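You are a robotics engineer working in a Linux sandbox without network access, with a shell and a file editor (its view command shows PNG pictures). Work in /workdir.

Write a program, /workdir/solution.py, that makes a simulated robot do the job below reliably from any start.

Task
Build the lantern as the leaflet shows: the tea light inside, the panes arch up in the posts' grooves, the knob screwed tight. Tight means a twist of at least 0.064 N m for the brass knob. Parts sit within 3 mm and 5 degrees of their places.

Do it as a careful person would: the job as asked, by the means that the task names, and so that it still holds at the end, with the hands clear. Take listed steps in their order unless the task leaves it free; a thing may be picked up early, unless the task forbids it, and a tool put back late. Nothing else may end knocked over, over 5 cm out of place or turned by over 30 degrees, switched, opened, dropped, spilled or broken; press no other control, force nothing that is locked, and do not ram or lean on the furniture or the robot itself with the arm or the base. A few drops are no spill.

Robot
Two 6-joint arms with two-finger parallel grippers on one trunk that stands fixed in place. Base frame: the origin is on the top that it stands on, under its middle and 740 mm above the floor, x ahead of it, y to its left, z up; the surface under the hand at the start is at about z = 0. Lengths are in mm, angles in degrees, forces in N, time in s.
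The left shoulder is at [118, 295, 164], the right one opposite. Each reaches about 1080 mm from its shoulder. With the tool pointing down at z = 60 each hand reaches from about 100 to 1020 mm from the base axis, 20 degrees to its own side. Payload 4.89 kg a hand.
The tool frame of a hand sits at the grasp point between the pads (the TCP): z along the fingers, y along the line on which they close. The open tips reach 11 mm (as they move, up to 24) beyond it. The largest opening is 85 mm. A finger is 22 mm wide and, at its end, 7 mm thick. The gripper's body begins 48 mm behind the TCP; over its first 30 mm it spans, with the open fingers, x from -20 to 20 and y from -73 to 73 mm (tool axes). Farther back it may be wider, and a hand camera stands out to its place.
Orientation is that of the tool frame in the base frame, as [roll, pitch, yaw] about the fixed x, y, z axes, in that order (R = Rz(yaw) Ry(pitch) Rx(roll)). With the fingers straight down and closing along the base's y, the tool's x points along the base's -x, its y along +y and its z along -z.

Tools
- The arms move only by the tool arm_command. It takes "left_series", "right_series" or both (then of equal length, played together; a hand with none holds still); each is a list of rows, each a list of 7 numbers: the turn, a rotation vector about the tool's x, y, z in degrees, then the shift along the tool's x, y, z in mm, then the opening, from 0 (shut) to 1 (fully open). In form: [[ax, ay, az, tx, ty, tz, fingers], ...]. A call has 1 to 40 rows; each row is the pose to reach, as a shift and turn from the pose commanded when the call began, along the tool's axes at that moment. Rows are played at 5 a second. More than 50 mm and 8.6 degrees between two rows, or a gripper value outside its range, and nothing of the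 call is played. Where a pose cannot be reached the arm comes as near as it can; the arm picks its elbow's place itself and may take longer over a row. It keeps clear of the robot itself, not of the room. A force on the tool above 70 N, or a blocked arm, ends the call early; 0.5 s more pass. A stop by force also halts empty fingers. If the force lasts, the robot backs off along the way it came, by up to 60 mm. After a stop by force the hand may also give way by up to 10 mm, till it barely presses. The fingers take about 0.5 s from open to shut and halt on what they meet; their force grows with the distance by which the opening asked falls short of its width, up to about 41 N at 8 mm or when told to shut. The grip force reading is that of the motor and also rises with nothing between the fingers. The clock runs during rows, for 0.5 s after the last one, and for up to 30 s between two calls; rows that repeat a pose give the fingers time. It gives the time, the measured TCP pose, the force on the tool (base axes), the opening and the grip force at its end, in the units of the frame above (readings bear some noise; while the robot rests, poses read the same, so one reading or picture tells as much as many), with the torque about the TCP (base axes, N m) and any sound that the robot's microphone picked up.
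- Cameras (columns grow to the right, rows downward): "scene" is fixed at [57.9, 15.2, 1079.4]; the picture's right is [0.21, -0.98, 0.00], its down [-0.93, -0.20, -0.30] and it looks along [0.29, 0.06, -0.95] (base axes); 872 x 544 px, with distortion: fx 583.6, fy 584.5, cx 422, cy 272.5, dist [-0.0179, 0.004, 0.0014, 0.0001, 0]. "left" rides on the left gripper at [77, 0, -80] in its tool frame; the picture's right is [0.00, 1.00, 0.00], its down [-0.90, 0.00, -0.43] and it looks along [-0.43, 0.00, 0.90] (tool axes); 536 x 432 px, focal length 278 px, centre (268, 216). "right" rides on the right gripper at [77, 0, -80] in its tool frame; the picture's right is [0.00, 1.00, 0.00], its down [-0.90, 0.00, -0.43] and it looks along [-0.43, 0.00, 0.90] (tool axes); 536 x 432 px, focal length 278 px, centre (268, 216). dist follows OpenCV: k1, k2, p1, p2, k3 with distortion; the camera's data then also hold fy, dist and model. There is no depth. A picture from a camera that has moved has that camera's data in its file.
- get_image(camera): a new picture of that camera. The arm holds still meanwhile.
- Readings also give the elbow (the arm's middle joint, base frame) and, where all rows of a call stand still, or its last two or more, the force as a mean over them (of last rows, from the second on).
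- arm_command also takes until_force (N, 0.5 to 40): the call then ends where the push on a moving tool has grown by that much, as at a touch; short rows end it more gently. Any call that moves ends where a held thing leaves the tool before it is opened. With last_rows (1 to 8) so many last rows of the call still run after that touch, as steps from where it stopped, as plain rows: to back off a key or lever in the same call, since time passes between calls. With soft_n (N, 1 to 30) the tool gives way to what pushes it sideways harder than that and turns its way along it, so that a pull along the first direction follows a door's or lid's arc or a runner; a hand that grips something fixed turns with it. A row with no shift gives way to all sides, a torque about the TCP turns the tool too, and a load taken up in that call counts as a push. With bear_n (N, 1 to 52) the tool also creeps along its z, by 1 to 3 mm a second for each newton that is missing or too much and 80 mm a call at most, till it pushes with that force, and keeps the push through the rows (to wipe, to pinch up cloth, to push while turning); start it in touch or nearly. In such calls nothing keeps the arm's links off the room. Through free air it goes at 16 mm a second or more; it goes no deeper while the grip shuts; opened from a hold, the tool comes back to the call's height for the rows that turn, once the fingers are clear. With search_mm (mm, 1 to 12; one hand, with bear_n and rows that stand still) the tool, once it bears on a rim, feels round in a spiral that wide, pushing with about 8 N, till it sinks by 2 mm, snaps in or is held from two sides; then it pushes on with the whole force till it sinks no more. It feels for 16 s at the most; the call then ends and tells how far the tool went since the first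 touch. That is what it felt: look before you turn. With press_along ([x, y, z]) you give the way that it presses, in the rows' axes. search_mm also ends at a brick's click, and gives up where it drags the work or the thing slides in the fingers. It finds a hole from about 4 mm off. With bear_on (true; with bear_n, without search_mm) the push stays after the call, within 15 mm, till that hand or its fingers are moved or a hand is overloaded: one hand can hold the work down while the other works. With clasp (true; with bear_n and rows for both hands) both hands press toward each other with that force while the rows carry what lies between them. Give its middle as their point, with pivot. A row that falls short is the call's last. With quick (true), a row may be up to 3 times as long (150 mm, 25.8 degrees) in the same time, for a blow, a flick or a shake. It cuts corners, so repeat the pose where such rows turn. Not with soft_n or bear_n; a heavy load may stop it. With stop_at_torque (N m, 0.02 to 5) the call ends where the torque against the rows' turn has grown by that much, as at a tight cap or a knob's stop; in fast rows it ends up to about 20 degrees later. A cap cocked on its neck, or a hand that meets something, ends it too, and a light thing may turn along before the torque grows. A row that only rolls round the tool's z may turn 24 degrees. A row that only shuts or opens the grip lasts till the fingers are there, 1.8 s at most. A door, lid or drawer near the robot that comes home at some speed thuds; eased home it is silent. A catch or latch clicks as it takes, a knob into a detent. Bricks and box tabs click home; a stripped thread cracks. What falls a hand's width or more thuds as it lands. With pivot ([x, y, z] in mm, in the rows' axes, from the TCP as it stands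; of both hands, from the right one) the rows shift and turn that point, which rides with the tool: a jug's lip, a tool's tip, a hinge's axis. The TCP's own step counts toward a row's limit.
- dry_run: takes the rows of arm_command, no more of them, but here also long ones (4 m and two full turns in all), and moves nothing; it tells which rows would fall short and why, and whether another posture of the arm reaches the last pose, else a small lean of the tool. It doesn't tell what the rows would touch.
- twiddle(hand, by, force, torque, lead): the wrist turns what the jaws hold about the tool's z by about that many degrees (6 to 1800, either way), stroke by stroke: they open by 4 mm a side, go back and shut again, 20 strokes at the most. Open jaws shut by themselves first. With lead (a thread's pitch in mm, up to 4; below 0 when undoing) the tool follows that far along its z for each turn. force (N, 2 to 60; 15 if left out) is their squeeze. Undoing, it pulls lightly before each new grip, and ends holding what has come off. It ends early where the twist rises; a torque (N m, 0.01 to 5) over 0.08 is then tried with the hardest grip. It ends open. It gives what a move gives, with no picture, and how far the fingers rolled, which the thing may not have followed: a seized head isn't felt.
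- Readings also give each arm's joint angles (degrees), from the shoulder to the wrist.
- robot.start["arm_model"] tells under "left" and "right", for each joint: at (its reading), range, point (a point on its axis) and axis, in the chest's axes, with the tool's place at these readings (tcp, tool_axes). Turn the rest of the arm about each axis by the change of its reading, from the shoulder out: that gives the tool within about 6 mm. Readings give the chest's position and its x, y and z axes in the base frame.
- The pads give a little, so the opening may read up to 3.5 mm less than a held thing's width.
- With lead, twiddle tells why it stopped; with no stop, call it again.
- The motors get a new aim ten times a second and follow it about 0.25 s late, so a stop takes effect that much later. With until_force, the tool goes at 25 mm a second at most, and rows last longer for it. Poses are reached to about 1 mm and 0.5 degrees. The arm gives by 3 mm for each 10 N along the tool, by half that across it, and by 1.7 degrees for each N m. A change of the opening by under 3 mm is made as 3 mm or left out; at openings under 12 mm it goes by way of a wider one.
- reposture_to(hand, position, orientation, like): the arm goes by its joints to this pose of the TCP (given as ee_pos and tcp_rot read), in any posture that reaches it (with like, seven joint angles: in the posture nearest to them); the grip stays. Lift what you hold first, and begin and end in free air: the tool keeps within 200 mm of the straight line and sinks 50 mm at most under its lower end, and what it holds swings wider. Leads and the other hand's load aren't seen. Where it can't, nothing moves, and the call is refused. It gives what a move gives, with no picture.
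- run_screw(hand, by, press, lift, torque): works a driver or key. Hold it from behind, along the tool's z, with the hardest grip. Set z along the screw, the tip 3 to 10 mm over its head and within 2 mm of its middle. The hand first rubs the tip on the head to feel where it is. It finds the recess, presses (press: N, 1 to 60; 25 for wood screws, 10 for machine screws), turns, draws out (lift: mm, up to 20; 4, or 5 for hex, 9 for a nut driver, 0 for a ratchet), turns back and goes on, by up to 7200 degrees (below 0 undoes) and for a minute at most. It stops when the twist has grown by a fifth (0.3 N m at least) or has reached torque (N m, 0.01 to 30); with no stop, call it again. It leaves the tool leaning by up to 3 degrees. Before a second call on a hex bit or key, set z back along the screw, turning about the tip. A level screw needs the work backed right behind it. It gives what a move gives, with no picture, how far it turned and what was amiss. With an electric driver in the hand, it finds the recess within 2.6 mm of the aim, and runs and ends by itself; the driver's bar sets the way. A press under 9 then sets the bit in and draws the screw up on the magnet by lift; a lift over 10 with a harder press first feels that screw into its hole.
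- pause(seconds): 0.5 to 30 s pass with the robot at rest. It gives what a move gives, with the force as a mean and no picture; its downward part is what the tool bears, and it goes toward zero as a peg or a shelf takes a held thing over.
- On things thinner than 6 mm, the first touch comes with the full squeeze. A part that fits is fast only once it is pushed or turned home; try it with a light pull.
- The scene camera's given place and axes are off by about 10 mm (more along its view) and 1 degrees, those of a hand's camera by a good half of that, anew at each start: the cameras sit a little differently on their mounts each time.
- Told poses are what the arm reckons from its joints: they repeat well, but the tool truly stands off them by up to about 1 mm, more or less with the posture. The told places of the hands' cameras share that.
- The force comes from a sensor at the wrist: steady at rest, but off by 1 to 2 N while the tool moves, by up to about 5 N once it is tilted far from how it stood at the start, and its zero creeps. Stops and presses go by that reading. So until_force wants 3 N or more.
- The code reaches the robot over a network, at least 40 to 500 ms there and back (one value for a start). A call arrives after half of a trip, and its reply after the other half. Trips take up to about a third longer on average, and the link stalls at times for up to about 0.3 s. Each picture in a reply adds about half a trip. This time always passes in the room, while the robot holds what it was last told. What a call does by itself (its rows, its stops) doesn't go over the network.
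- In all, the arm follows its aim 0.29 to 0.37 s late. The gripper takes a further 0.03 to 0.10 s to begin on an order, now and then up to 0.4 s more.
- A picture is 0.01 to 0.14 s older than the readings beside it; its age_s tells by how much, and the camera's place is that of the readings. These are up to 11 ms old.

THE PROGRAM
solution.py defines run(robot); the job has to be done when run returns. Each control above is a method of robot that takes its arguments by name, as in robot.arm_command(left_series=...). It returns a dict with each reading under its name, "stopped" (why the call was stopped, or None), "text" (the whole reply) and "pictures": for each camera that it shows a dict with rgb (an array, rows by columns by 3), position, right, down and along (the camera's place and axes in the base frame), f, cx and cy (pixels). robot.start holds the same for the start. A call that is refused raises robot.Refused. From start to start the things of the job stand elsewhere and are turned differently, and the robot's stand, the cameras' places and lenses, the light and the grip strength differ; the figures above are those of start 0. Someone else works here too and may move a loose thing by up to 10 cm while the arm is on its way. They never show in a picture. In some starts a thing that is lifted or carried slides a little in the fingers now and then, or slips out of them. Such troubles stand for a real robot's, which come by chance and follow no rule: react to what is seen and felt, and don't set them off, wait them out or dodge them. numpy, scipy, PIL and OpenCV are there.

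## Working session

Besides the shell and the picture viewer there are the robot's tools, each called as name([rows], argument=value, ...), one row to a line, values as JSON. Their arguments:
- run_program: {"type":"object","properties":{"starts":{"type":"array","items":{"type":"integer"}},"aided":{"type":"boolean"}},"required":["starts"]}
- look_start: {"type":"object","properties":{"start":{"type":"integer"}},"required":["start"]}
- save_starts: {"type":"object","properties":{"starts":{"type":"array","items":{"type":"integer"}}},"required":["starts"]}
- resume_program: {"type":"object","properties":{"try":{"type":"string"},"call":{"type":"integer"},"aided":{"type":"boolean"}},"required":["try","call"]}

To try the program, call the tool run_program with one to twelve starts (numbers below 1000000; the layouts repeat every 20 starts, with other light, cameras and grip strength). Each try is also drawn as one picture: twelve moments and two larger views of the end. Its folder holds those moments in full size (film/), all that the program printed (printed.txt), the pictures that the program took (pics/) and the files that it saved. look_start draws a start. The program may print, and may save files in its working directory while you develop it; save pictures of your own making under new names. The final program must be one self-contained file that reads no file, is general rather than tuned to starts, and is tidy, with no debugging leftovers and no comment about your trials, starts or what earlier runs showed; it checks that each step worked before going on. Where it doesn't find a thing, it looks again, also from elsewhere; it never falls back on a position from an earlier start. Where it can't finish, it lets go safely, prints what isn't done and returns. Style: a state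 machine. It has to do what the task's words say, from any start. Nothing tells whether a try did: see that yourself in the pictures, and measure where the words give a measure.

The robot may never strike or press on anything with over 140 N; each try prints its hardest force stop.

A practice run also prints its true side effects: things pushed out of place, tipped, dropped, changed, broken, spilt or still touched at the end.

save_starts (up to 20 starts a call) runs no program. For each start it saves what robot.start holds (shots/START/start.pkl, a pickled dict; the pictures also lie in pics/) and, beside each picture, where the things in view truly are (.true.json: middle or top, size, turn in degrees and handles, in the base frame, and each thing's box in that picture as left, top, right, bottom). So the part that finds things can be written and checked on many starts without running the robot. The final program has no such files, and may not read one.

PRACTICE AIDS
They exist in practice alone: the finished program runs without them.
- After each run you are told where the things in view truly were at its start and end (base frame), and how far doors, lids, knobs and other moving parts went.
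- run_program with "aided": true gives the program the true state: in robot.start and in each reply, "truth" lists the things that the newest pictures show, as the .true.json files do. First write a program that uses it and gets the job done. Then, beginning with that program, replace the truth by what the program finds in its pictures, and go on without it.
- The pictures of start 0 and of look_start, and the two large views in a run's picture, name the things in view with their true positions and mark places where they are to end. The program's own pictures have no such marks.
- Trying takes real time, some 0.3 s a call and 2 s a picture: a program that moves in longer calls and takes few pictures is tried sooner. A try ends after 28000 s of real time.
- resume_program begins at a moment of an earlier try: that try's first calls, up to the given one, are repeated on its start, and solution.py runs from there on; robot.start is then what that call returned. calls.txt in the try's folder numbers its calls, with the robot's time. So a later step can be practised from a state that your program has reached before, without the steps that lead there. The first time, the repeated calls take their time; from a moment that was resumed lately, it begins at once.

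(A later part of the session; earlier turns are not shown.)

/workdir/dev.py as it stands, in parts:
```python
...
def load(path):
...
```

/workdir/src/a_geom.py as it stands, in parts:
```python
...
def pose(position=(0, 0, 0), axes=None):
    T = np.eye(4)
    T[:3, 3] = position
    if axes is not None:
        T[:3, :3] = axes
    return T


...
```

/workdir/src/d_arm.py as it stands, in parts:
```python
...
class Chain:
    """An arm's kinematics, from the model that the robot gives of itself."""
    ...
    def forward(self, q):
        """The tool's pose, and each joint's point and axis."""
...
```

```bash
cd /workdir; cat src/e_find.py; cat dev.py; cat body.py; cat t8.py
```

```text
# ------------------------------------------------------------------ finding things by their colours


def ramp(values, zero, one):
    return ((values - zero) / (one - zero)).clip(0, 1)


def colours(view):
    """Maps, 0 to 1, of the kit's colours; the grey of the work top is the measure."""
    if "colours" in view.cache:
        return view.cache["colours"]
    rows, columns = np.mgrid[4:view.size[1]:8, 4:view.size[0]:8].reshape(2, -1)
    ground = view.on_level(np.c_[columns, rows], 0)
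    free = ~view.outline(view.covers, 4)[rows, columns]
    near = free & (ground[:, 0] > 80) & (ground[:, 0] < 540) & (np.abs(ground[:, 1]) < 500)
    samples = view.smooth[rows, columns][near if near.sum() > 200 else free]
    plain = np.ptp(samples, axis=1) < 0.25 * samples.mean(1)
    samples = samples[plain] if plain.sum() > 100 else samples
    level = samples.mean(1)
    middling = (level >= np.percentile(level, 25)) & (level <= np.percentile(level, 75))
    rgb = (view.smooth + 5) / (np.median(samples[middling], 0) + 5)
    warm, yellow, bright = np.log(rgb[..., 0] / rgb[..., 1]), np.log(rgb[..., 1] / rgb[..., 2]), rgb.mean(2)
    glare = ramp(view.smooth[..., 0], 235, 250) * ramp(yellow, 0.17, 0.27)
    grey = ramp(np.abs(warm - 0.03), 0.2, 0.13) * ramp(yellow, 0.32, 0.22)
    view.cache["colours"] = maps = {
        "brass": np.maximum(ramp(yellow, 0.5, 0.7) * ramp(warm, -0.05, 0.05) * ramp(warm, 0.7, 0.55), glare),
        "wood": ramp(yellow, 0.13, 0.25) * ramp(warm, 0.05, 0.13) * ramp(warm, 0.6, 0.45),
        "green": ramp(warm, -0.12, -0.22) * ramp(yellow, 0.08, 0.18),
        "red": ramp(warm, 0.35, 0.6) * ramp(yellow, 0.45, 0.3),
        "dark": ramp(bright, 0.85, 0.7) * grey,
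        "pale": grey * (1 - glare) * np.maximum(ramp(bright, 1.35, 1.6) * ramp(yellow, -0.03, 0.01),
                                                ramp(yellow, 0.055, 0.1) * ramp(bright, 0.6, 0.8))}
    return maps


def find_foot(views):
    """The foot's rough pose, from the board's rim, its racks and the dark foot, and how well they match."""
    cell, half = 4.0, 95
    xs, ys = np.arange(-200, 900, cell), np.arange(-800, 800, cell)
    spots = np.stack([*np.meshgrid(xs, ys, indexing="ij"), np.full((len(xs), len(ys)), 15.0)], -1)
    plans, seen = np.zeros((2,) + spots.shape[:2], np.float32), np.zeros(spots.shape[:2], np.float32)
    for view in views:
        uv = view.project(spots)
        clear = view.lookup(~view.outline(view.covers, 6), uv, False)
        seen += clear
        for plan, colour in zip(plans, ("wood", "dark")):
            plan += clear * view.lookup(cv2.blur(colours(view)[colour], (3, 3)), uv, 0)
    plans /= np.maximum(seen, 1)
    local = np.stack([*np.mgrid[-half:half + 1, -half:half + 1] * cell, np.full((2 * half + 1,) * 2, -19.0)], -1)
    depth = [s.distance(local.reshape(-1, 3) * (1, 1, 0) + s.middle * Z).reshape(local.shape[:2])
             for s in [BOARD, FOOT.solids[0]] + RACKS]
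    wood = ((depth[0] <= 0) & (depth[0] > -4.2)) + 0.5 * (np.min(depth[2:], 0) < 0)
    patterns = [cv2.GaussianBlur(p.astype(np.float32), (0, 0), 1.2) for p in (wood, depth[1] < 0)]
    best = (-1.0, None)
    for yaw in np.arange(-180, 180, 2.0):
        turning = cv2.getRotationMatrix2D((half, half), yaw, 1)
        wood_match, dark_match = (cv2.matchTemplate(plan, cv2.warpAffine(p, turning, p.shape), method)
                                  for plan, p, method in zip(plans, patterns, (cv2.TM_CCORR_NORMED, cv2.TM_CCORR)))
        match = wood_match * (0.5 + 0.5 * dark_match / patterns[1].sum())
        i, j = np.unravel_index(match.argmax(), match.shape)
        if match[i, j] > best[0]:
            best = (match[i, j], upright((xs[i + half], ys[j + half], FOOT_TOP), yaw))
    return best[1], best[0]


def find_leaflet(views, foot):
    """The pose of the leaflet's stand, in the middle of its front edge."""
    slope = unit((193, 0, 265))
    inside = [s * slope + y * Y for s in (8, 30, 60) for y in np.linspace(-203, 203, 12)]
    outside = [s * slope + y * Y for s in range(10, 100, 10) for y in (-222, 222)]
    outside += [(-10, y, 0) for y in np.linspace(-200, 200, 12)]
    guess = foot @ shift(LEAFLET_AHEAD, 0, -FOOT_TOP)
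    twists = grid((25, 5), (300, 6), (0, 0), (0, 0), (0, 0), (4, 2))
    merit = np.zeros(len(twists))
    for view in views:
        pale = np.where(view.outline(view.covers, 6), 0, colours(view)["pale"] - 0.5)
        for points, sign in ((inside, 1), (outside, -1)):
            merit += sign * view.lookup(pale, view.project(moved_points(guess, twists, apply(guess, points))), 0).sum(1)
    return guess @ twist(twists[merit.argmax()])


def sightings(view, part, known, foot):
    """Places on the work top where a patch of the part's colour and of about its size shows."""
    mask = (colours(view)[part.colour] > 0.5) & ~view.outline(view.covers + known, 2)
    thin = 1 if part is PANE else 2
    labels, count = ndimage.label(widen(widen(widen(mask, 1), -thin - 1), thin))
    found = []
    for k, region in enumerate(ndimage.find_objects(labels)):
        patch = ndimage.binary_fill_holes(labels[region] == k + 1)
        uv = np.array(ndimage.center_of_mass(patch))[::-1] + (region[1].start, region[0].start)
        place = view.on_level(uv, BOARD_TOP + min(part.middle[2], part.radius))[0]
        x, y, _ = apply(inv(foot), place)
        if place[0] < 60 or x > 230 or abs(y) > 560:
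            continue
        expected = view.outline([([Solid(part.points)], pose(place - part.middle))]).sum()
        ratio = patch.sum() / max(expected, 1)
        if 0.25 < ratio < 4:
            found.append((abs(np.log(ratio)), place))
    return [place for _, place in sorted(found, key=lambda f: f[0])]


def ground_under(points, foot):
    """Height of the table, the board or the foot under each point."""
    local = apply(inv(foot), points) * (1, 1, 0)
    levels = [np.where(s.distance(local + s.middle * Z) < 0, top, 0)
              for s, top in ((BOARD, BOARD_TOP), (FOOT.solids[0], FOOT_TOP))]
    return np.max(levels, 0)


def resting(part, axes, place, foot):
    """The pose of a part that is turned so, has its middle over place and touches what is under it."""
    T = pose(place - axes @ part.middle, axes)
    points = apply(T, part.points)
    T[2, 3] += (ground_under(points, foot) - points[:, 2]).max()
    return T


def attitudes(part):
    """Ways in which a part may lie: upright, leaning over an edge, or toppled."""
    yaws = np.arange(0, 360 / part.turns, 6.0) if part.turns else [0.0]
    slant = min(22.0, 700 / part.radius)
    leans = [np.eye(3)] + [turn(turn(Z, a) @ X, slant) for a in range(0, 360, 60 if part.turns else 45)]
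    ways = [[L @ turn(Z, yaw) for yaw in yaws] for L in leans]
    if part.topples:
        ways += [[turn(Z, yaw + a) @ turn(Y, 90) for yaw in np.arange(0, 90, 7.5)] for a in range(0, 360, 90)]
    return ways


def likeness(views, part, T, known):
    """How well a part's outline at T matches a patch of its colour, 0 to 1; the worst view counts."""
    scores = []
    for view in views:
        maps = colours(view)
        free = ~view.outline(view.covers + known, 2)
        own = view.outline([(part.hull, T)])
        inside, round_it = widen(own, -1) & free, widen(own, 5) & ~widen(own, 2) & free
        if inside.sum() > max(12, 0.25 * widen(own, -1).sum()) and round_it.any():
            score = min(1.0, maps[part.colour][inside].mean() / 0.85) - maps[part.colour][round_it].mean()
            for colour, point in part.marks:
                uv = view.project(apply(T, [point]))
                if view.lookup(free, uv, False)[0] and not hidden([(part.hull, T)], view.camera[:3, 3], apply(T, [point]), 0):
                    score -= 0.15 * (1 - view.lookup(maps[colour], uv, 0)[0])
            scores.append(score)
    return min(scores, default=0.0)


def loose_on_table(part, T):
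    frame = pose(apply(T, part.middle), T[:3, :3])
    return Loose(T, (4, 4, 4, 8, 8, 5 if part.turns else 0), frame, part.shape)


def recognise(views, part, place, known, foot, reach=15):
    """The part's pose near place and how sure that is, 0 to 1."""
    shifts = grid((reach, 3), (reach, 3), (0, 0))
    probes = part.points[::len(part.points) // 80 + 1]
    maps = [np.where(view.outline(view.covers + known, 1), 0.5, cv2.blur(colours(view)[part.colour], (3, 3)))
            for view in views]
    trials = []
    for ways in attitudes(part):
        poses = [resting(part, axes, place, foot) for axes in ways]
        points = np.array([apply(T, probes) for T in poses])[:, None] + shifts[None, :, None]
        merit = sum(view.lookup(m, view.project(points), 0.5).mean(-1) for view, m in zip(views, maps))
        i, j = np.unravel_index((merit - 1e-4 * np.abs(shifts).sum(1)).argmax(), merit.shape)
        trials.append((merit[i, j], pose(shifts[j]) @ poses[i]))
    best = (None, 0.0)
    for merit, T in trials:
        if merit < max(t[0] for t in trials) - 0.12 * len(views):
            continue
        body = loose_on_table(part, T)
        fit(views, [body], known, reaches=(6, 4, 3, 2))
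        body = loose_on_table(part, body.pose)
        fit(views, [body], known, reaches=(3, 2))
        points = apply(body.pose, part.points)
        afloat = abs((points[:, 2] - ground_under(points, foot)).min())
        sure = 0.6 * likeness(views, part, body.pose, known) + 0.4 * body.support - 0.01 * min(afloat, 15)
        if sure > best[1]:
            best = (body.pose, sure)
    return best

import glob,pickle,json,sys,time
for f in sorted(glob.glob('/workdir/src/[a-y]_*.py')): exec(compile(open(f).read(),f,'exec'))
np.set_printoptions(precision=2,suppress=True,linewidth=170)
def draw(view,bodies,camera=None,k=2,crop=None,others=(),gamma=0.7,res=True):
    camera=view.camera if camera is None else camera
    im=(255*(view.rgb[:,:,::-1]/255.)**gamma).astype(np.uint8)
    im=cv2.resize(im,None,fx=k,fy=k,interpolation=cv2.INTER_CUBIC)
    al=[]
    for b in bodies:
        rest=list(others)+[(o.shape.solids,o.pose) for o in bodies if o is not b]
        p,uv,n=visible_edges(view,camera,b,rest)
        if not len(p): continue
        off,st=edge_offsets(view,uv,n,2)
        al.append(uv)
        for q,o,s in zip(uv,off,st):
            c=(0,255,0) if (s>1.5 and abs(o)<0.8) else (0,0,255)
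            cv2.circle(im,tuple(np.round(((q+.5)*k-.5)*16).astype(int)),16,c,-1,cv2.LINE_AA,4)
    if crop and al:
        al=np.vstack(al)*k; c=(al.min(0)+al.max(0))/2; w=max((al.max(0)-al.min(0)).max()/2*1.25,30)
        im=cv2.getRectSubPix(im,(int(2*w),int(2*w)),tuple(map(float,c))); im=cv2.resize(im,(crop,crop),interpolation=cv2.INTER_AREA if 2*w>crop else cv2.INTER_CUBIC)
    return im
def sheet(ims,cols,name):
    h=max(i.shape[0] for i in ims); w=max(i.shape[1] for i in ims)
    out=np.zeros((h*((len(ims)+cols-1)//cols),w*cols,3),np.uint8)
    for n,i in enumerate(ims): out[n//cols*h:n//cols*h+i.shape[0],n%cols*w:n%cols*w+i.shape[1]]=i
    cv2.imwrite('/workdir/v/'+name+'.png',out)
def load(path):
    d=pickle.load(open(path,'rb')); st=d['start']; nom={}
    for h in('left','right'):
        T=pose(st[h+'_ee_pos'],Rotation.from_euler('xyz',st[h+'_tcp_rot'],degrees=True).as_matrix())
        nom[h]=inv(T)@View(st['pictures'][h]).camera
    views=[]
    for s in d['shots']:
        v=View(s['pic'],[(finger_solids(w)+HAND_SOLIDS[:1],T) for w,T in zip(s['widths'],s['tools'])])
        v.tag,v.side,v.truth=s['tag'],s['side'],s['truth']
        if v.side!='scene':
            v.tool=s['tools'][v.side=='right']; v.camera=v.tool@nom[v.side]
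        views.append(v)
    return views,st,nom
def tr(st,n): return [t for t in st['truth'] if n in t['name']]
def calib(views,st,nom,verbose=True):
    c=tr(st,'foot')[0]['centre']; out={}
    for h in nom:
        vs=[v for v in views if v.side==h and v.tag=='cal']
        F=Loose(upright((c[0],c[1],29)),(5,5,1,0,0,2),shape=FOOT)
        mount=Loose(np.eye(4),(6,6,9,.6,.6,.5))
        wob=[Loose(np.eye(4),(.3,.3,.3,.05,.05,.05)) for v in vs]
        fit(vs,[F],cameras=[[mount,w] for w in wob],reaches=(16,12,8,5,3,2,2))
        if verbose: print(h,F.x,round(F.support,2),mount.x,mount.spread)
        for v in views:
            if v.side==h: v.camera=v.camera@mount.pose
        out[h]=F.pose
    return out
import pickle
def run(robot):
    rig=Rig(robot); L,R=rig.hands
    shots=[]
    def D(x,y,z,yaw=0,tilt=None): return pose((x,y,z),turn(Z,yaw)@(np.eye(3) if tilt is None else tilt)@DOWN)
    def snap(h,tag):
        r=rig.call('get_image',camera=h.side if h else 'scene')
        shots.append(dict(tag=tag,side=h.side if h else 'scene',pic=dict(r['pictures'][h.side if h else 'scene']),tools=[x.tool for x in rig.hands],widths=[x.width for x in rig.hands],truth=r.get('truth')))
    truth=robot.start['truth']
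    def where(n): return [np.array(t['centre']) for t in truth if n in t['name']]
    F=where('foot')[0]
    def park(h):
        y=h.outward*max(287,h.outward*F[1]+330)
        h.move(D(340,y,420,0,turn(Y,15)))
    for h in (L,R): h.move(D(*h.tool[:2,3],380))
    for h in (L,R): h.move(D(340,h.outward*287,420,0,turn(Y,15)))
    snap(L,'survey'); snap(R,'survey'); snap(None,'survey')
    for h in (L,R): park(h)
    def aim(h,p,dist,Rm):
        return pose(np.array(p)-Rm@(h.mount[:3,3]+dist*h.mount[:3,2]),Rm)
    def lookat(h,p,tag,yaws,z=185,ahead=45):
        for y0 in yaws:
            for y,a in [(y0+d,a) for a in (ahead,ahead+50) for d in (0,30,-30,60,-60,90,-90,120,-120,150,-150,180)]:
                T=D(*(p[:2]-a*turn(Z,y)[:2,0]),z,y)
                if np.linalg.norm(T[:2,3]-h.base[:2])<240 or T[0,3]>F[0]+150: continue
                if h.obstacle_on([T]) is None:
                    h.move(T); snap(h,tag); break
            else: print('no view',tag,p)
    for h in (L,R):
        top=np.r_[F[:2],29]
        h.move(D(F[0]-20,F[1],300)); snap(h,'cal')
        for yaw in (-100,0,100):
            h.move(D(F[0],F[1],160,yaw)); snap(h,'cal')
        h.move(aim(h,top,250,turn(Y,25)@DOWN)); snap(h,'cal')
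        h.move(aim(h,top,270,turn(X,-25*h.outward)@DOWN)); snap(h,'cal')
        h.move(D(F[0],F[1],220))
        if h is L: lookat(h,np.mean(where('post'),0),'post',(0,-70),z=200,ahead=10)
        else: lookat(h,np.mean(where('pane'),0),'pane',(0,70),z=200,ahead=20)
        for n in ('holder','light','knob','frame','roof'):
            p=where(n)[0]
            if (p[1]>0)==(h is L): lookat(h,p,n,(0,-90*h.outward),z=170)
        park(h)
    pickle.dump(dict(shots=shots,start=dict(robot.start)),open('shots.pkl','wb'))
from dev import *
ims=[]
for s in (0,2,5,8):
    views,st,nom=load(f'runs/006_start{s}/shots.pkl')
    sv=[v for v in views if v.tag=='survey']
    t=time.time(); F,m=find_foot(sv); t1=time.time()-t
    print(s,'foot',F[:3,3]-tr(st,'foot')[0]['centre'],heading(F),m,round(t1,1))
    foot=calib(views,st,nom,False)['left']
    Lf=find_leaflet(sv[:2],foot); print('  leaf',apply(Lf,(96,0,0))-tr(st,'leaflet')[0]['centre'],heading(Lf)-90-tr(st,'leaflet')[0]['yaw'])
    known=[(FOOT.solids+RACKS,foot),([LEAFLET],Lf)]+[(POST.hull,foot@shift(x,y,-20)) for x,y in POST_STANDS]+[(PANE.hull,foot@shift(x,y,-20)@spin(Z,90)) for x,y in PANE_STANDS]
    for n,part in (('frame',FRAME),('roof',ROOF),('holder',HOLDER),('light',LIGHT),('knob',KNOB)):
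        T_=tr(st,n)[0]; c=np.array(T_['centre']); hh=part.shape.corners[:,2].max()/2
        sg=[sightings(v,part,known,foot) for v in sv]
        print('  ',n,'tilt',T_['tilt'],[[int(np.linalg.norm((p-c)[:2])) for p in x] for x in sg],end=' ')
        for v,x in zip(sv[:2],sg):
            for p in x:
                T,sure=recognise([v],part,p,known,foot)
                if T is not None: print(f'[{np.linalg.norm(apply(T,hh*Z)-c):.0f} {sure:.2f}]',end='')
        vs=[v for v in views if v.tag==n]
        if vs:
            p=min(sightings(vs[0],part,known,foot),key=lambda p:np.linalg.norm(p-c))
            t=time.time();T,sure=recognise(vs,part,p,known,foot)
            print('\n       ->',apply(T,hh*Z)-c,'lean %.1f yaw %.1f sure %.2f t %.1f'%(lean(T),wrap(heading(T)-T_['yaw'],90) if part.turns else 0,sure,time.time()-t),end='')
        print()
for s in range(20):
    d=pickle.load(open(f'shots/{s}/start.pkl','rb')); v=View(d['pictures']['scene'])
    T=json.load(open(f'shots/{s}/pics/000_scene.true.json'))['things']
    F,m=find_foot([v]); print(s,(F[:2,3]-[t for t in T if 'foot' in t['name']][0]['centre'][:2]),heading(F).round(),round(m,2),end=' | ')
```

View /workdir/start0/pics/000_scene.png

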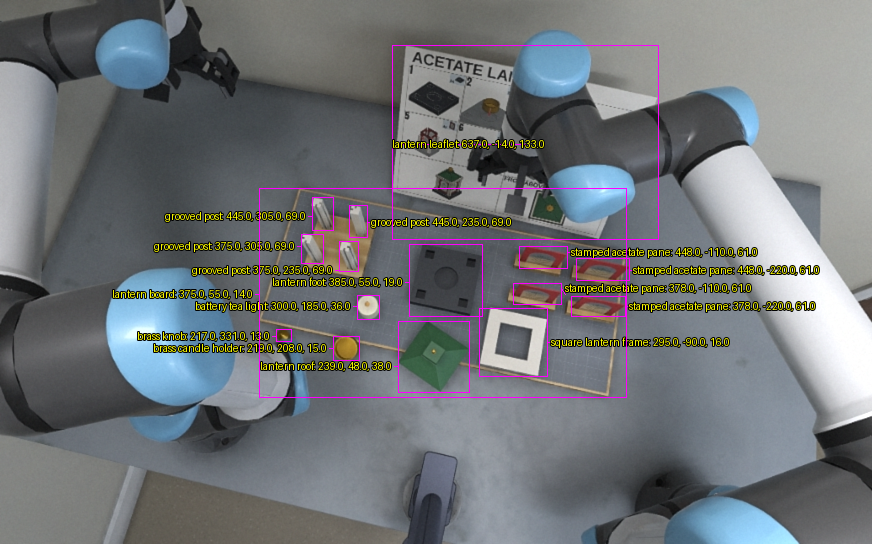

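```bash
cd /workdir; ls v runs runs/006_start0; python3 -c "
import json
d=json.load(open('shots/0/pics/000_scene.true.json'))
for t in d['things']: print(t)
print({k:v for k,v in d.items() if k!='things'})
"
```

```text
runs:
002_start1
003_start1
004_start1
005_start1
006_start0
006_start2
006_start5
006_start8

runs/006_start0:
calls.txt
film
film.png
pics
printed.txt
shots.pkl
solution.py

v:
a.png
layouts.txt
leaf.png
mount.pkl
parts.png
sc0.png
sc1.png
sc2.png
sc3.png
sc4.png
{'name': 'brass candle holder', 'centre': [219.0, 208.0, 15.0], 'size': [44.0, 44.0, 20.0], 'yaw': 39.0, 'tilt': 15, 'foot_top_z': [-3.0, 33.0], 'box': [333, 336, 359, 360]}
{'name': 'battery tea light', 'centre': [300.0, 185.0, 36.0], 'size': [38.0, 38.0, 54.0], 'yaw': -15.0, 'tilt': 0, 'foot_top_z': [9.0, 63.0], 'box': [357, 295, 379, 319]}
{'name': 'grooved post', 'centre': [375.0, 305.0, 69.0], 'size': [16.0, 16.0, 120.0], 'yaw': -90.0, 'tilt': 0, 'foot_top_z': [9.0, 129.0], 'box': [301, 234, 323, 263]}
{'name': 'grooved post', 'centre': [445.0, 305.0, 69.0], 'size': [16.0, 16.0, 120.0], 'yaw': 0.0, 'tilt': 0, 'foot_top_z': [9.0, 129.0], 'box': [312, 197, 333, 230]}
{'name': 'grooved post', 'centre': [375.0, 235.0, 69.0], 'size': [16.0, 16.0, 120.0], 'yaw': 0.0, 'tilt': 0, 'foot_top_z': [9.0, 129.0], 'box': [339, 241, 358, 271]}
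{'name': 'grooved post', 'centre': [445.0, 235.0, 69.0], 'size': [16.0, 16.0, 120.0], 'yaw': 180.0, 'tilt': 0, 'foot_top_z': [9.0, 129.0], 'box': [349, 205, 367, 237]}
{'name': 'stamped acetate pane', 'centre': [448.0, -110.0, 61.0], 'size': [72.0, 2.0, 104.0], 'yaw': -90.0, 'tilt': 2, 'foot_top_z': [9.0, 113.0], 'box': [519, 246, 567, 268]}
{'name': 'stamped acetate pane', 'centre': [378.0, -110.0, 61.0], 'size': [72.0, 2.0, 104.0], 'yaw': -90.0, 'tilt': 2, 'foot_top_z': [9.0, 113.0], 'box': [513, 283, 561, 304]}
{'name': 'stamped acetate pane', 'centre': [448.0, -220.0, 61.0], 'size': [72.0, 2.0, 104.0], 'yaw': -90.0, 'tilt': 2, 'foot_top_z': [9.0, 113.0], 'box': [576, 258, 629, 280]}
{'name': 'stamped acetate pane', 'centre': [378.0, -220.0, 61.0], 'size': [72.0, 2.0, 104.0], 'yaw': -90.0, 'tilt': 2, 'foot_top_z': [9.0, 113.0], 'box': [571, 296, 625, 316]}
{'name': 'square lantern frame', 'centre': [295.0, -90.0, 16.0], 'size': [106.0, 106.0, 14.0], 'yaw': -90.0, 'tilt': 0, 'foot_top_z': [9.0, 23.0], 'box': [479, 308, 547, 376]}
{'name': 'lantern roof', 'centre': [239.0, 48.0, 38.0], 'size': [94.0, 94.0, 58.0], 'yaw': -22.0, 'tilt': 0, 'foot_top_z': [9.0, 67.0], 'box': [398, 321, 469, 392]}
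{'name': 'brass knob', 'centre': [217.0, 331.0, 13.0], 'size': [24.0, 24.0, 26.0], 'yaw': 105.0, 'tilt': 0, 'foot_top_z': [0.0, 26.0], 'box': [276, 329, 291, 341]}
{'name': 'lantern leaflet', 'centre': [637.0, -14.0, 133.0], 'size': [420.0, 193.0, 265.0], 'yaw': -92.0, 'tilt': 0, 'foot_top_z': [0.0, 265.0], 'box': [392, 45, 658, 239]}
{'name': 'lantern foot', 'centre': [385.0, 55.0, 19.0], 'size': [116.0, 116.0, 20.0], 'yaw': -90.0, 'tilt': 0, 'foot_top_z': [9.0, 29.0], 'box': [409, 244, 482, 316]}
{'name': 'lantern board', 'centre': [375.0, 55.0, 14.0], 'size': [660.0, 280.0, 27.0], 'yaw': -90.0, 'tilt': 0, 'foot_top_z': [0.0, 27.0], 'box': [259, 188, 626, 397]}
{'time_s': 0.0}
```

```bash
cd /workdir; python3 -c "
from dev import *
d=pickle.load(open('shots/0/start.pkl','rb'))
print(d.keys())
for k,v in d['arm_model']['left'].items(): print(k,v)
c=Chain(d['arm_model']['left'],pose(d['chest position'],np.array(d['chest axes']).T))
q=np.array(d['left_joint angles'])[c.used]
T,p,a=c.forward(q); print(T); print(p); print(a)
"; for r in 002 003 004 005; do echo == $r; head -c 2500 runs/${r}_start1/printed.txt; done
```

```text
dict_keys(['stopped', 'text', 'time', 'left_ee_pos', 'left_tcp_rot', 'left_wrist_force', 'left_moment', 'left_grip_width', 'left_finger_force', 'left_joint angles', 'left_elbow', 'right_ee_pos', 'right_tcp_rot', 'right_wrist_force', 'right_moment', 'right_grip_width', 'right_finger_force', 'right_joint angles', 'right_elbow', 'chest position', 'chest axes', 'pictures', 'arm_model'])
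at [-24.82, -2.32, 0.0, 101.52, 99.11, 89.96, -24.81]
range [[-170.0, 170.0], [-95.0, 112.0], [0.0, 0.0], [2.0, 164.0], [-66.0, 273.0], [-170.0, 170.0], [-175.0, 175.0]]
point [[60.0, 420.0, 0.0], [117.9, 294.7, 0.0], [117.9, 294.7, 0.0], [47.3, 406.4, 424.7], [398.6, 568.8, 362.0], [451.9, 453.6, 362.0], [542.5, 495.4, 261.8]]
axis [[0.0, 0.0, -1.0], [-0.4197, 0.9077, 0.0], [0.0, 0.0, 0.0], [-0.4197, 0.9077, 0.0], [0.4197, -0.9077, 0.0], [0.9077, 0.4197, -0.0016], [0.0012, 0.0013, 1.0]]
slides [False, False, False, False, False, False, False]
tcp [542.3, 495.2, 119.8]
tool_axes [[-1.0, -0.0001, 0.0012], [-0.0001, 1.0, -0.0013], [-0.0012, -0.0013, -1.0]]
[[ -1.     0.    -0.   542.55]
 [  0.     1.    -0.   495.23]
 [  0.    -0.    -1.   283.69]
 [  0.     0.     0.     1.  ]]
[[ 60.2  420.   163.9 ]
 [118.06 294.68 163.9 ]
 [ 47.63 406.47 588.61]
 [398.99 568.74 525.91]
 [452.25 453.53 525.91]
 [542.82 495.35 425.69]]
[[ 0.    0.   -1.  ]
 [-0.42  0.91  0.  ]
 [-0.42  0.91  0.  ]
 [ 0.42 -0.91 -0.  ]
 [ 0.91  0.42 -0.  ]
 [ 0.    0.    1.  ]]
== 002
[{'name': 'brass candle holder', 'centre': [289.0, 258.0, 19.0], 'size': [44.0, 44.0, 20.0], 'yaw': 63.0, 'tilt': 0, 'foot_top_z': [9.0, 29.0]}, {'name': 'battery tea light', 'centre': [286.0, 22.0, 36.0], 'size': [38.0, 38.0, 54.0], 'yaw': 119.0, 'tilt': 0, 'foot_top_z': [9.0, 63.0]}, {'name': 'grooved post', 'centre': [375.0, 305.0, 69.0], 'size': [16.0, 16.0, 120.0], 'yaw': -90.0, 'tilt': 0, 'foot_top_z': [9.0, 129.0]}, {'name': 'grooved post', 'centre': [445.0, 305.0, 69.0], 'size': [16.0, 16.0, 120.0], 'yaw': 0.0, 'tilt': 0, 'foot_top_z': [9.0, 129.0]}, {'name': 'grooved post', 'centre': [375.0, 235.0, 69.0], 'size': [16.0, 16.0, 120.0], 'yaw': 0.0, 'tilt': 0, 'foot_top_z': [9.0, 129.0]}, {'name': 'grooved post', 'centre':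 [445.0, 235.0, 69.0], 'size': [16.0, 16.0, 120.0], 'yaw': 180.0, 'tilt': 0, 'foot_top_z': [9.0, 129.0]}, {'name': 'stamped acetate pane', 'centre': [448.0, -110.0, 61.0], 'size': [72.0, 2.0, 104.0], 'yaw': -90.0, 'tilt': 2, 'foot_top_z': [9.0, 113.0]}, {'name': 'stamped acetate pane', 'centre': [378.0, -110.0, 61.0], 'size': [72.0, 2.0, 104.0], 'yaw': -90.0, 'tilt': 2, 'foot_top_z': [9.0, 113.0]}, {'name': 'stamped acetate pane', 'centre': [448.0, -220.0, 61.0], 'size': [72.0, 2.0, 104.0], 'yaw': -90.0, 'tilt': 2, 'foot_top_z': [9.0, 113.0]}, {'name': 'stamped acetate pane', 'centre': [378.0, -220.0, 61.0], 'size': [72.0, 2.0, 104.0], 'yaw': -90.0, 'tilt': 2, 'foot_top_z': [9.0, 113.0]}, {'name': 'square lantern frame', 'centre': [295.0, -90.0, 16.0], 'size': [106.0, 106.0, 14.0], 'yaw': -90.0, 'tilt': 0, 'foot_top_z': [9.0, 23.0]}, {'name': 'lantern roof', 'centre': [291.0, -231.0, 38.0], 'size': [94.0, 94.0, 58.0], 'yaw': 14.0, 'tilt': 0, 'foot_top_z': [9.0, 67.0]}, {'name': 'brass knob', 'centre': [220.0, 289.0, 13.0], 'size': [24.0, 24.0, 26.0], 'yaw': 1.0, 'tilt': 0, 'foot_top_z': [0.0, 26.0]}, {'name': 'lantern leaflet', 'centre': [635.0, 59.0, 133.0], 'size': [420.0, 193.0, 265.0], 'yaw': -91.0, 'tilt': 0, 'foot_top_z': [0.0, 265.0]}, {'name': 'lantern foot', 'centre': [385.0, 55.0, 19.0], 'size': [116.0, 116.0, 20.0], 'yaw': -90.0, 'tilt': 0, 'foot_top_z': [9.0, 29.0]}, {'name': 'lantern board', 'centre': [375.0, 55.0, 14.0], 'size': [660.0, 280.0, 27.0], 'yaw': -90.0, 'tilt': 0, 'foot_top_z': [0.0, 27.0]}]
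time: 2.4
left_ee_pos: [506.8, 349.5, 352.8]
left_tcp_rot: [180.0, 0.0, -180.0]
left_wrist_force: [-0.2, 0.0, 0.2]
left_moment: [0.0, -0.03, 0.0]
left_grip_width: 85.3
left_finger_force: 0.0
left_joint angles: [-8.3, -8.1== 003
down 15.8 [294.8, -130.7, 30.0] [-180.0, 0.0, -180.0] [-0.9, 0.4, 3.9] [0.05, 0.03, 0.0] 50.0 0.1
grip 17.9 [294.8, -130.3, 33.0] [-180.0, 0.0, -180.0] [-2.2, -1.2, 14.1] [0.02, 0.23, 0.0] 22.7 39.8
up 20.2 [295.5, -131.7, 295.5] [-179.9, 0.0, -180.0] [0.7, -0.6, -1.0] [0.07, 0.12, -0.01] 22.7 39.7
tilt 23.0 [295.4, -131.3, 300.4] [109.8, -0.1, 179.9] [0.7, -0.1, -1.6] [0.11, 0.04, 0.07] 22.7 40.2
l 27.8 [289.3, -19.9, 366.1] [-110.2, 0.0, 179.8] [-0.1, -1.0, 1.9] [0.25, -0.03, -0.05] 85.3 0.0
l 29.9 [290.4, -16.7, 323.7] [-82.8, -0.2, -179.9] [0.2, -0.5, 1.5] [0.14, -0.04, -0.07] 85.3 0.1
STOP stopped in row 1 (right hand): the force on the tool changed by as much as was asked; the commanded pose now lies on the row's line, as far along as the tool got
down 38.3 [294.6, -130.9, 33.2] [-180.0, 0.0, -180.0] [0.9, -0.8, 1.3] [0.08, 0.17, 0.02] 22.7 39.8
down 46.6 [291.5, -231.5, 58.1] [-179.7, 0.3, -165.9] [-0.4, -0.6, 0.1] [0.09, -0.07, 0.01] 49.7 0.0
grip 48.6 [292.1, -231.1, 64.3] [-179.8, 0.4, -165.9] [-1.9, -2.1, 17.6] [0.06, 0.06, -0.01] 29.9 38.0
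up 50.7 [291.4, -231.2, 292.5] [179.7, -0.3, -165.9] [0.2, -1.0, -1.3] [0.15, 0.05, 0.01] 29.9 38.4
tilt 53.5 [295.6, -130.7, 300.2] [110.3, 0.3, 179.8] [0.9, 0.1, -1.8] [0.03, 0.02, 0.11] 29.9 38.3
l 54.9 [296.3, 126.5, 304.5] [-109.9, 0.4, 179.7] [-0.2, -0.3, 1.6] [0.18, -0.03, -0.01] 85.3 0.0
tilt 57.6 [294.8, -131.1, 300.7] [179.8, 0.1, 179.8] [0.4, -0.7, -1.6] [0.09, 0.06, 0.03] 29.9 38.6
l 58.7 [296.1, 124.6, 305.6] [-109.4, 0.3, 179.7] [0.0, -0.2, 0.9] [0.09, -0.03, -0.06] 85.3 0.0
== 004
mv 5.0 [384.8, 55.4, 199.8] [179.8, 0.0, 180.0] [0.8, -0.1, 0.1] 85.3
pause 6.1 [384.9, 55.4, 199.8] [-180.0, 0.0, 180.0] [0.6, 0.0, 0.0] 85.3
pause 7.3 [384.9, 55.4, 199.8] [-180.0, 0.0, 180.0] [1.0, -0.1, 0.2] 85.3
[0.3, 0, 0] 8.4 [384.9, 55.4, 199.8] [-180.0, 0.0, 180.0] [1.1, -0.1, 0.3] 85.3
[0.3, 0, 0] 9.4 [384.9, 55.4, 199.8] [-180.0, 0.0, 180.0] [1.0, -0.2, -0.3] 85.3
[0.3, 0, 0] 10.4 [384.0, 55.3, 199.9] [-180.0, 0.0, 180.0] [0.9, 0.3, -0.3] 85.3
[-0.3, 0, 0] 11.4 [384.8, 55.2, 199.7] [-180.0, 0.0, 180.0] [0.2, -0.2, -0.1] 85.3
[-0.3, 0, 0] 12.4 [384.8, 55.2, 199.6] [-180.0, 0.0, 180.0] [0.3, -0.1, -0.1] 85.3
[0, 0.3, 0] 13.4 [384.8, 55.2, 199.6] [-180.0, 0.0, 180.0] [0.1, -0.3, -0.2] 85.3
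[0, 0.3, 0] 14.4 [384.8, 55.2, 199.7] [-180.0, 0.0, 180.0] [0.3, -0.2, -0.1] 85.3
[0, -0.3, 0] 15.4 [384.8, 55.2, 199.7] [-180.0, 0.0, 180.0] [0.2, -0.3, 0.1] 85.3
[0, -0.3, 0] 16.4 [384.8, 55.2, 199.7] [-180.0, 0.0, 180.0] [0.3, -0.2, -0.1] 85.3
[0, 0, 10] 17.4 [384.7, 55.1, 190.4] [-180.0, 0.0, 180.0] [0.0, -0.4, 0.3] 85.3
[0, 0, 10] 18.4 [384.9, 55.3, 180.3] [-180.0, 0.0, 180.0] [0.2, -0.5, 0.1] 85.3
[0, 0, -20] 19.4 [384.4, 55.3, 200.1] [-180.0, 0.0, 180.0] [0.6, -0.6, 0.2] 85.3
[0, 0, 0] 20.4 [384.5, 55.3, 200.0] [-180.0, 0.0, 180.0] [0.7, -0.4, 0.1] 85.3
[2, 0, 0] 21.4 [382.7, 55.2, 199.7] [-180.0, 0.0, 180.0] [0.4, -0.6, 0.1] 85.3
[-2, 0, 0] 22.4 [384.9, 55.3, 200.1] [-180.0, 0.0, 180.0] [-0.1, -0.1, -0.5] 85.3
[0, 2, 0] 23.4 [385.0, 57.2, 200.0] [-180.0, 0.0, 180.0] [-0.3, -0.4, -0.1] 85.3
[0, -2, 0] 24.4 [384.7, 55.2, 199.8] [-180.0, 0.0, 180.0] [0.3, -0.5, 0.6] 85.3
uf[0, 0, 10] 25.6 [384.7, 55.3, 190.2] [-180.0, 0.0, 180.0] [0.6, -0.9, 1.3] 85.3
uf[0, 0, -10] 26.8 [384.7, 55.1, 200.0] [-180.0, 0.0, 180.0] [0.0, 0.4, -0.2] 85.3
{'stopped': None, 'text': 'left hand would fall short: row 3 (row 3: joint 3 at its end (1 is at the shoulder); short by 424.0 mm and 94.0 degrees; no clear posture reaches the last pose from here)', 'left hand would fall short': 'row 3 (row 3: joint 3 at its end (1 is at the shoulder); short by 424.0 mm and 94.0 degrees; no clear posture reaches the last pose from here)', 'truth': [{'name': 'brass candle holder', 'centre': [289.0, 258.0, 19.0], 'size': [44.0, 44.0, 20.0], 'yaw': 63.0, 'tilt': 0, 'foot_top_z': [9.0, 29.0]}, {'name': 'battery tea light', 'centre': [286.0, 22.0, 36.0], 'size': [38.0, 38.0, 54.0], 'yaw': 119.0, 'tilt': 0, 'foot_top_z': [9.0, 63.0]}, {'name': 'grooved post', 'centre': [375.0, 305.0, 69.0], 'size': [1== 005
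park (400, 290, 450) [ -0.7 -18.3  89.8  71.6  90.   -0.7]
  R (204, 316, 25) [' the other arm 23.0', ' the other arm 41.0', 'ok']
  R (168, 219, 45) [' the other arm 48.0', ' the other arm 81.0', ' the other arm 94.0']
  R (217, 331, 25) [' the other arm 87.0', 'ok', 'ok']
  R (151, 187, 35) [' the other arm 18.0', ' the other arm 49.0', ' the other arm 66.0']
  R (142, 110, 35) ['ok', 'ok', 'ok']
  R (194, 297, 25) [' the other arm 50.0', ' the other arm 71.0', ' the other arm 87.0']
  R (500, 285, 50) [' the other arm 46.0', ' the other arm 46.0', ' the other arm 46.0']
  R (130, 0, 30) ['ok', 'ok', 'ok']
park (330, 640, 330) [-62.  -23.6 110.9  87.1  89.9 -62. ]
  R (204, 316, 25) [' the other arm 29.0', ' the other arm 29.0', ' the other arm 29.0']
  R (168, 219, 45) [' the other arm 120.0', ' the other arm 120.0', ' the other arm 121.0']
  R (217, 331, 25) [' the other arm 24.0', ' the other arm 24.0', ' the other arm 24.0']
  R (151, 187, 35) [' the other arm 106.0', ' the other arm 106.0', ' the other arm 105.0']
  R (142, 110, 35) [' the other arm 32.0', ' the other arm 32.0', ' the other arm 32.0']
  R (194, 297, 25) [' the other arm 30.0', ' the other arm 30.0', ' the other arm 30.0']
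  R (500, 285, 50) ['ok', 'ok', 'ok']
  R (130, 0, 30) ['ok', 'ok', 'ok']
park (60, 800, 330) [-106.6  -22.   109.7   87.8   89.4 -107.2]
  R (204, 316, 25) [' the other arm 10.0', ' the other arm 10.0', ' the other arm 10.0']
  R (168, 219, 45) [' the other arm 43.0', ' the other arm 43.0', ' the other arm 41.0']
  R (217, 331, 25) [' the other arm 20.0', ' the other arm 20.0', ' the other arm 20.0']
  R (151, 187, 35) [' the other arm 15.0', ' the other arm 15.0', ' the other arm 14.0']
  R (142, 110, 35) ['ok', 'ok', 'ok']
  R (194, 297, 25) [' the other arm 125.0', ' the other arm 125.0', ' the other arm 125.0']
  R (500, 285, 50) ['ok', 'ok', 'ok']
  R (130, 0, 30) ['ok', 'ok', 'ok']
  L (204, 316, 25) ['out of reach', 'out of reach', 'out of reach', 'out of reach']
  L (168, 219, 45) ["e robot's body 6.0", "e robot's body 6.0", "e robot's body 6.0", "e robot's body 6.0"]
  L (217, 331, 25) ['out of reach', 'out of reach', 'out of reach', 'out of reach']
  L (151, 187, 35) ['ok', 'ok', 'ok', 'ok']
  L (142, 110, 35) ['ok', 'ok', 'ok', 'ok']
  L (220, 289, 25) ['out of reach', 'out of reach', 'out of reach', 'out of reach']
  L (247, 315, 35) ['out of reach', 'out of reach', 'out of reach', 'out of reach']
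  L (280, 420, 35) ['out of reach', 'out of reach', 'ou
```

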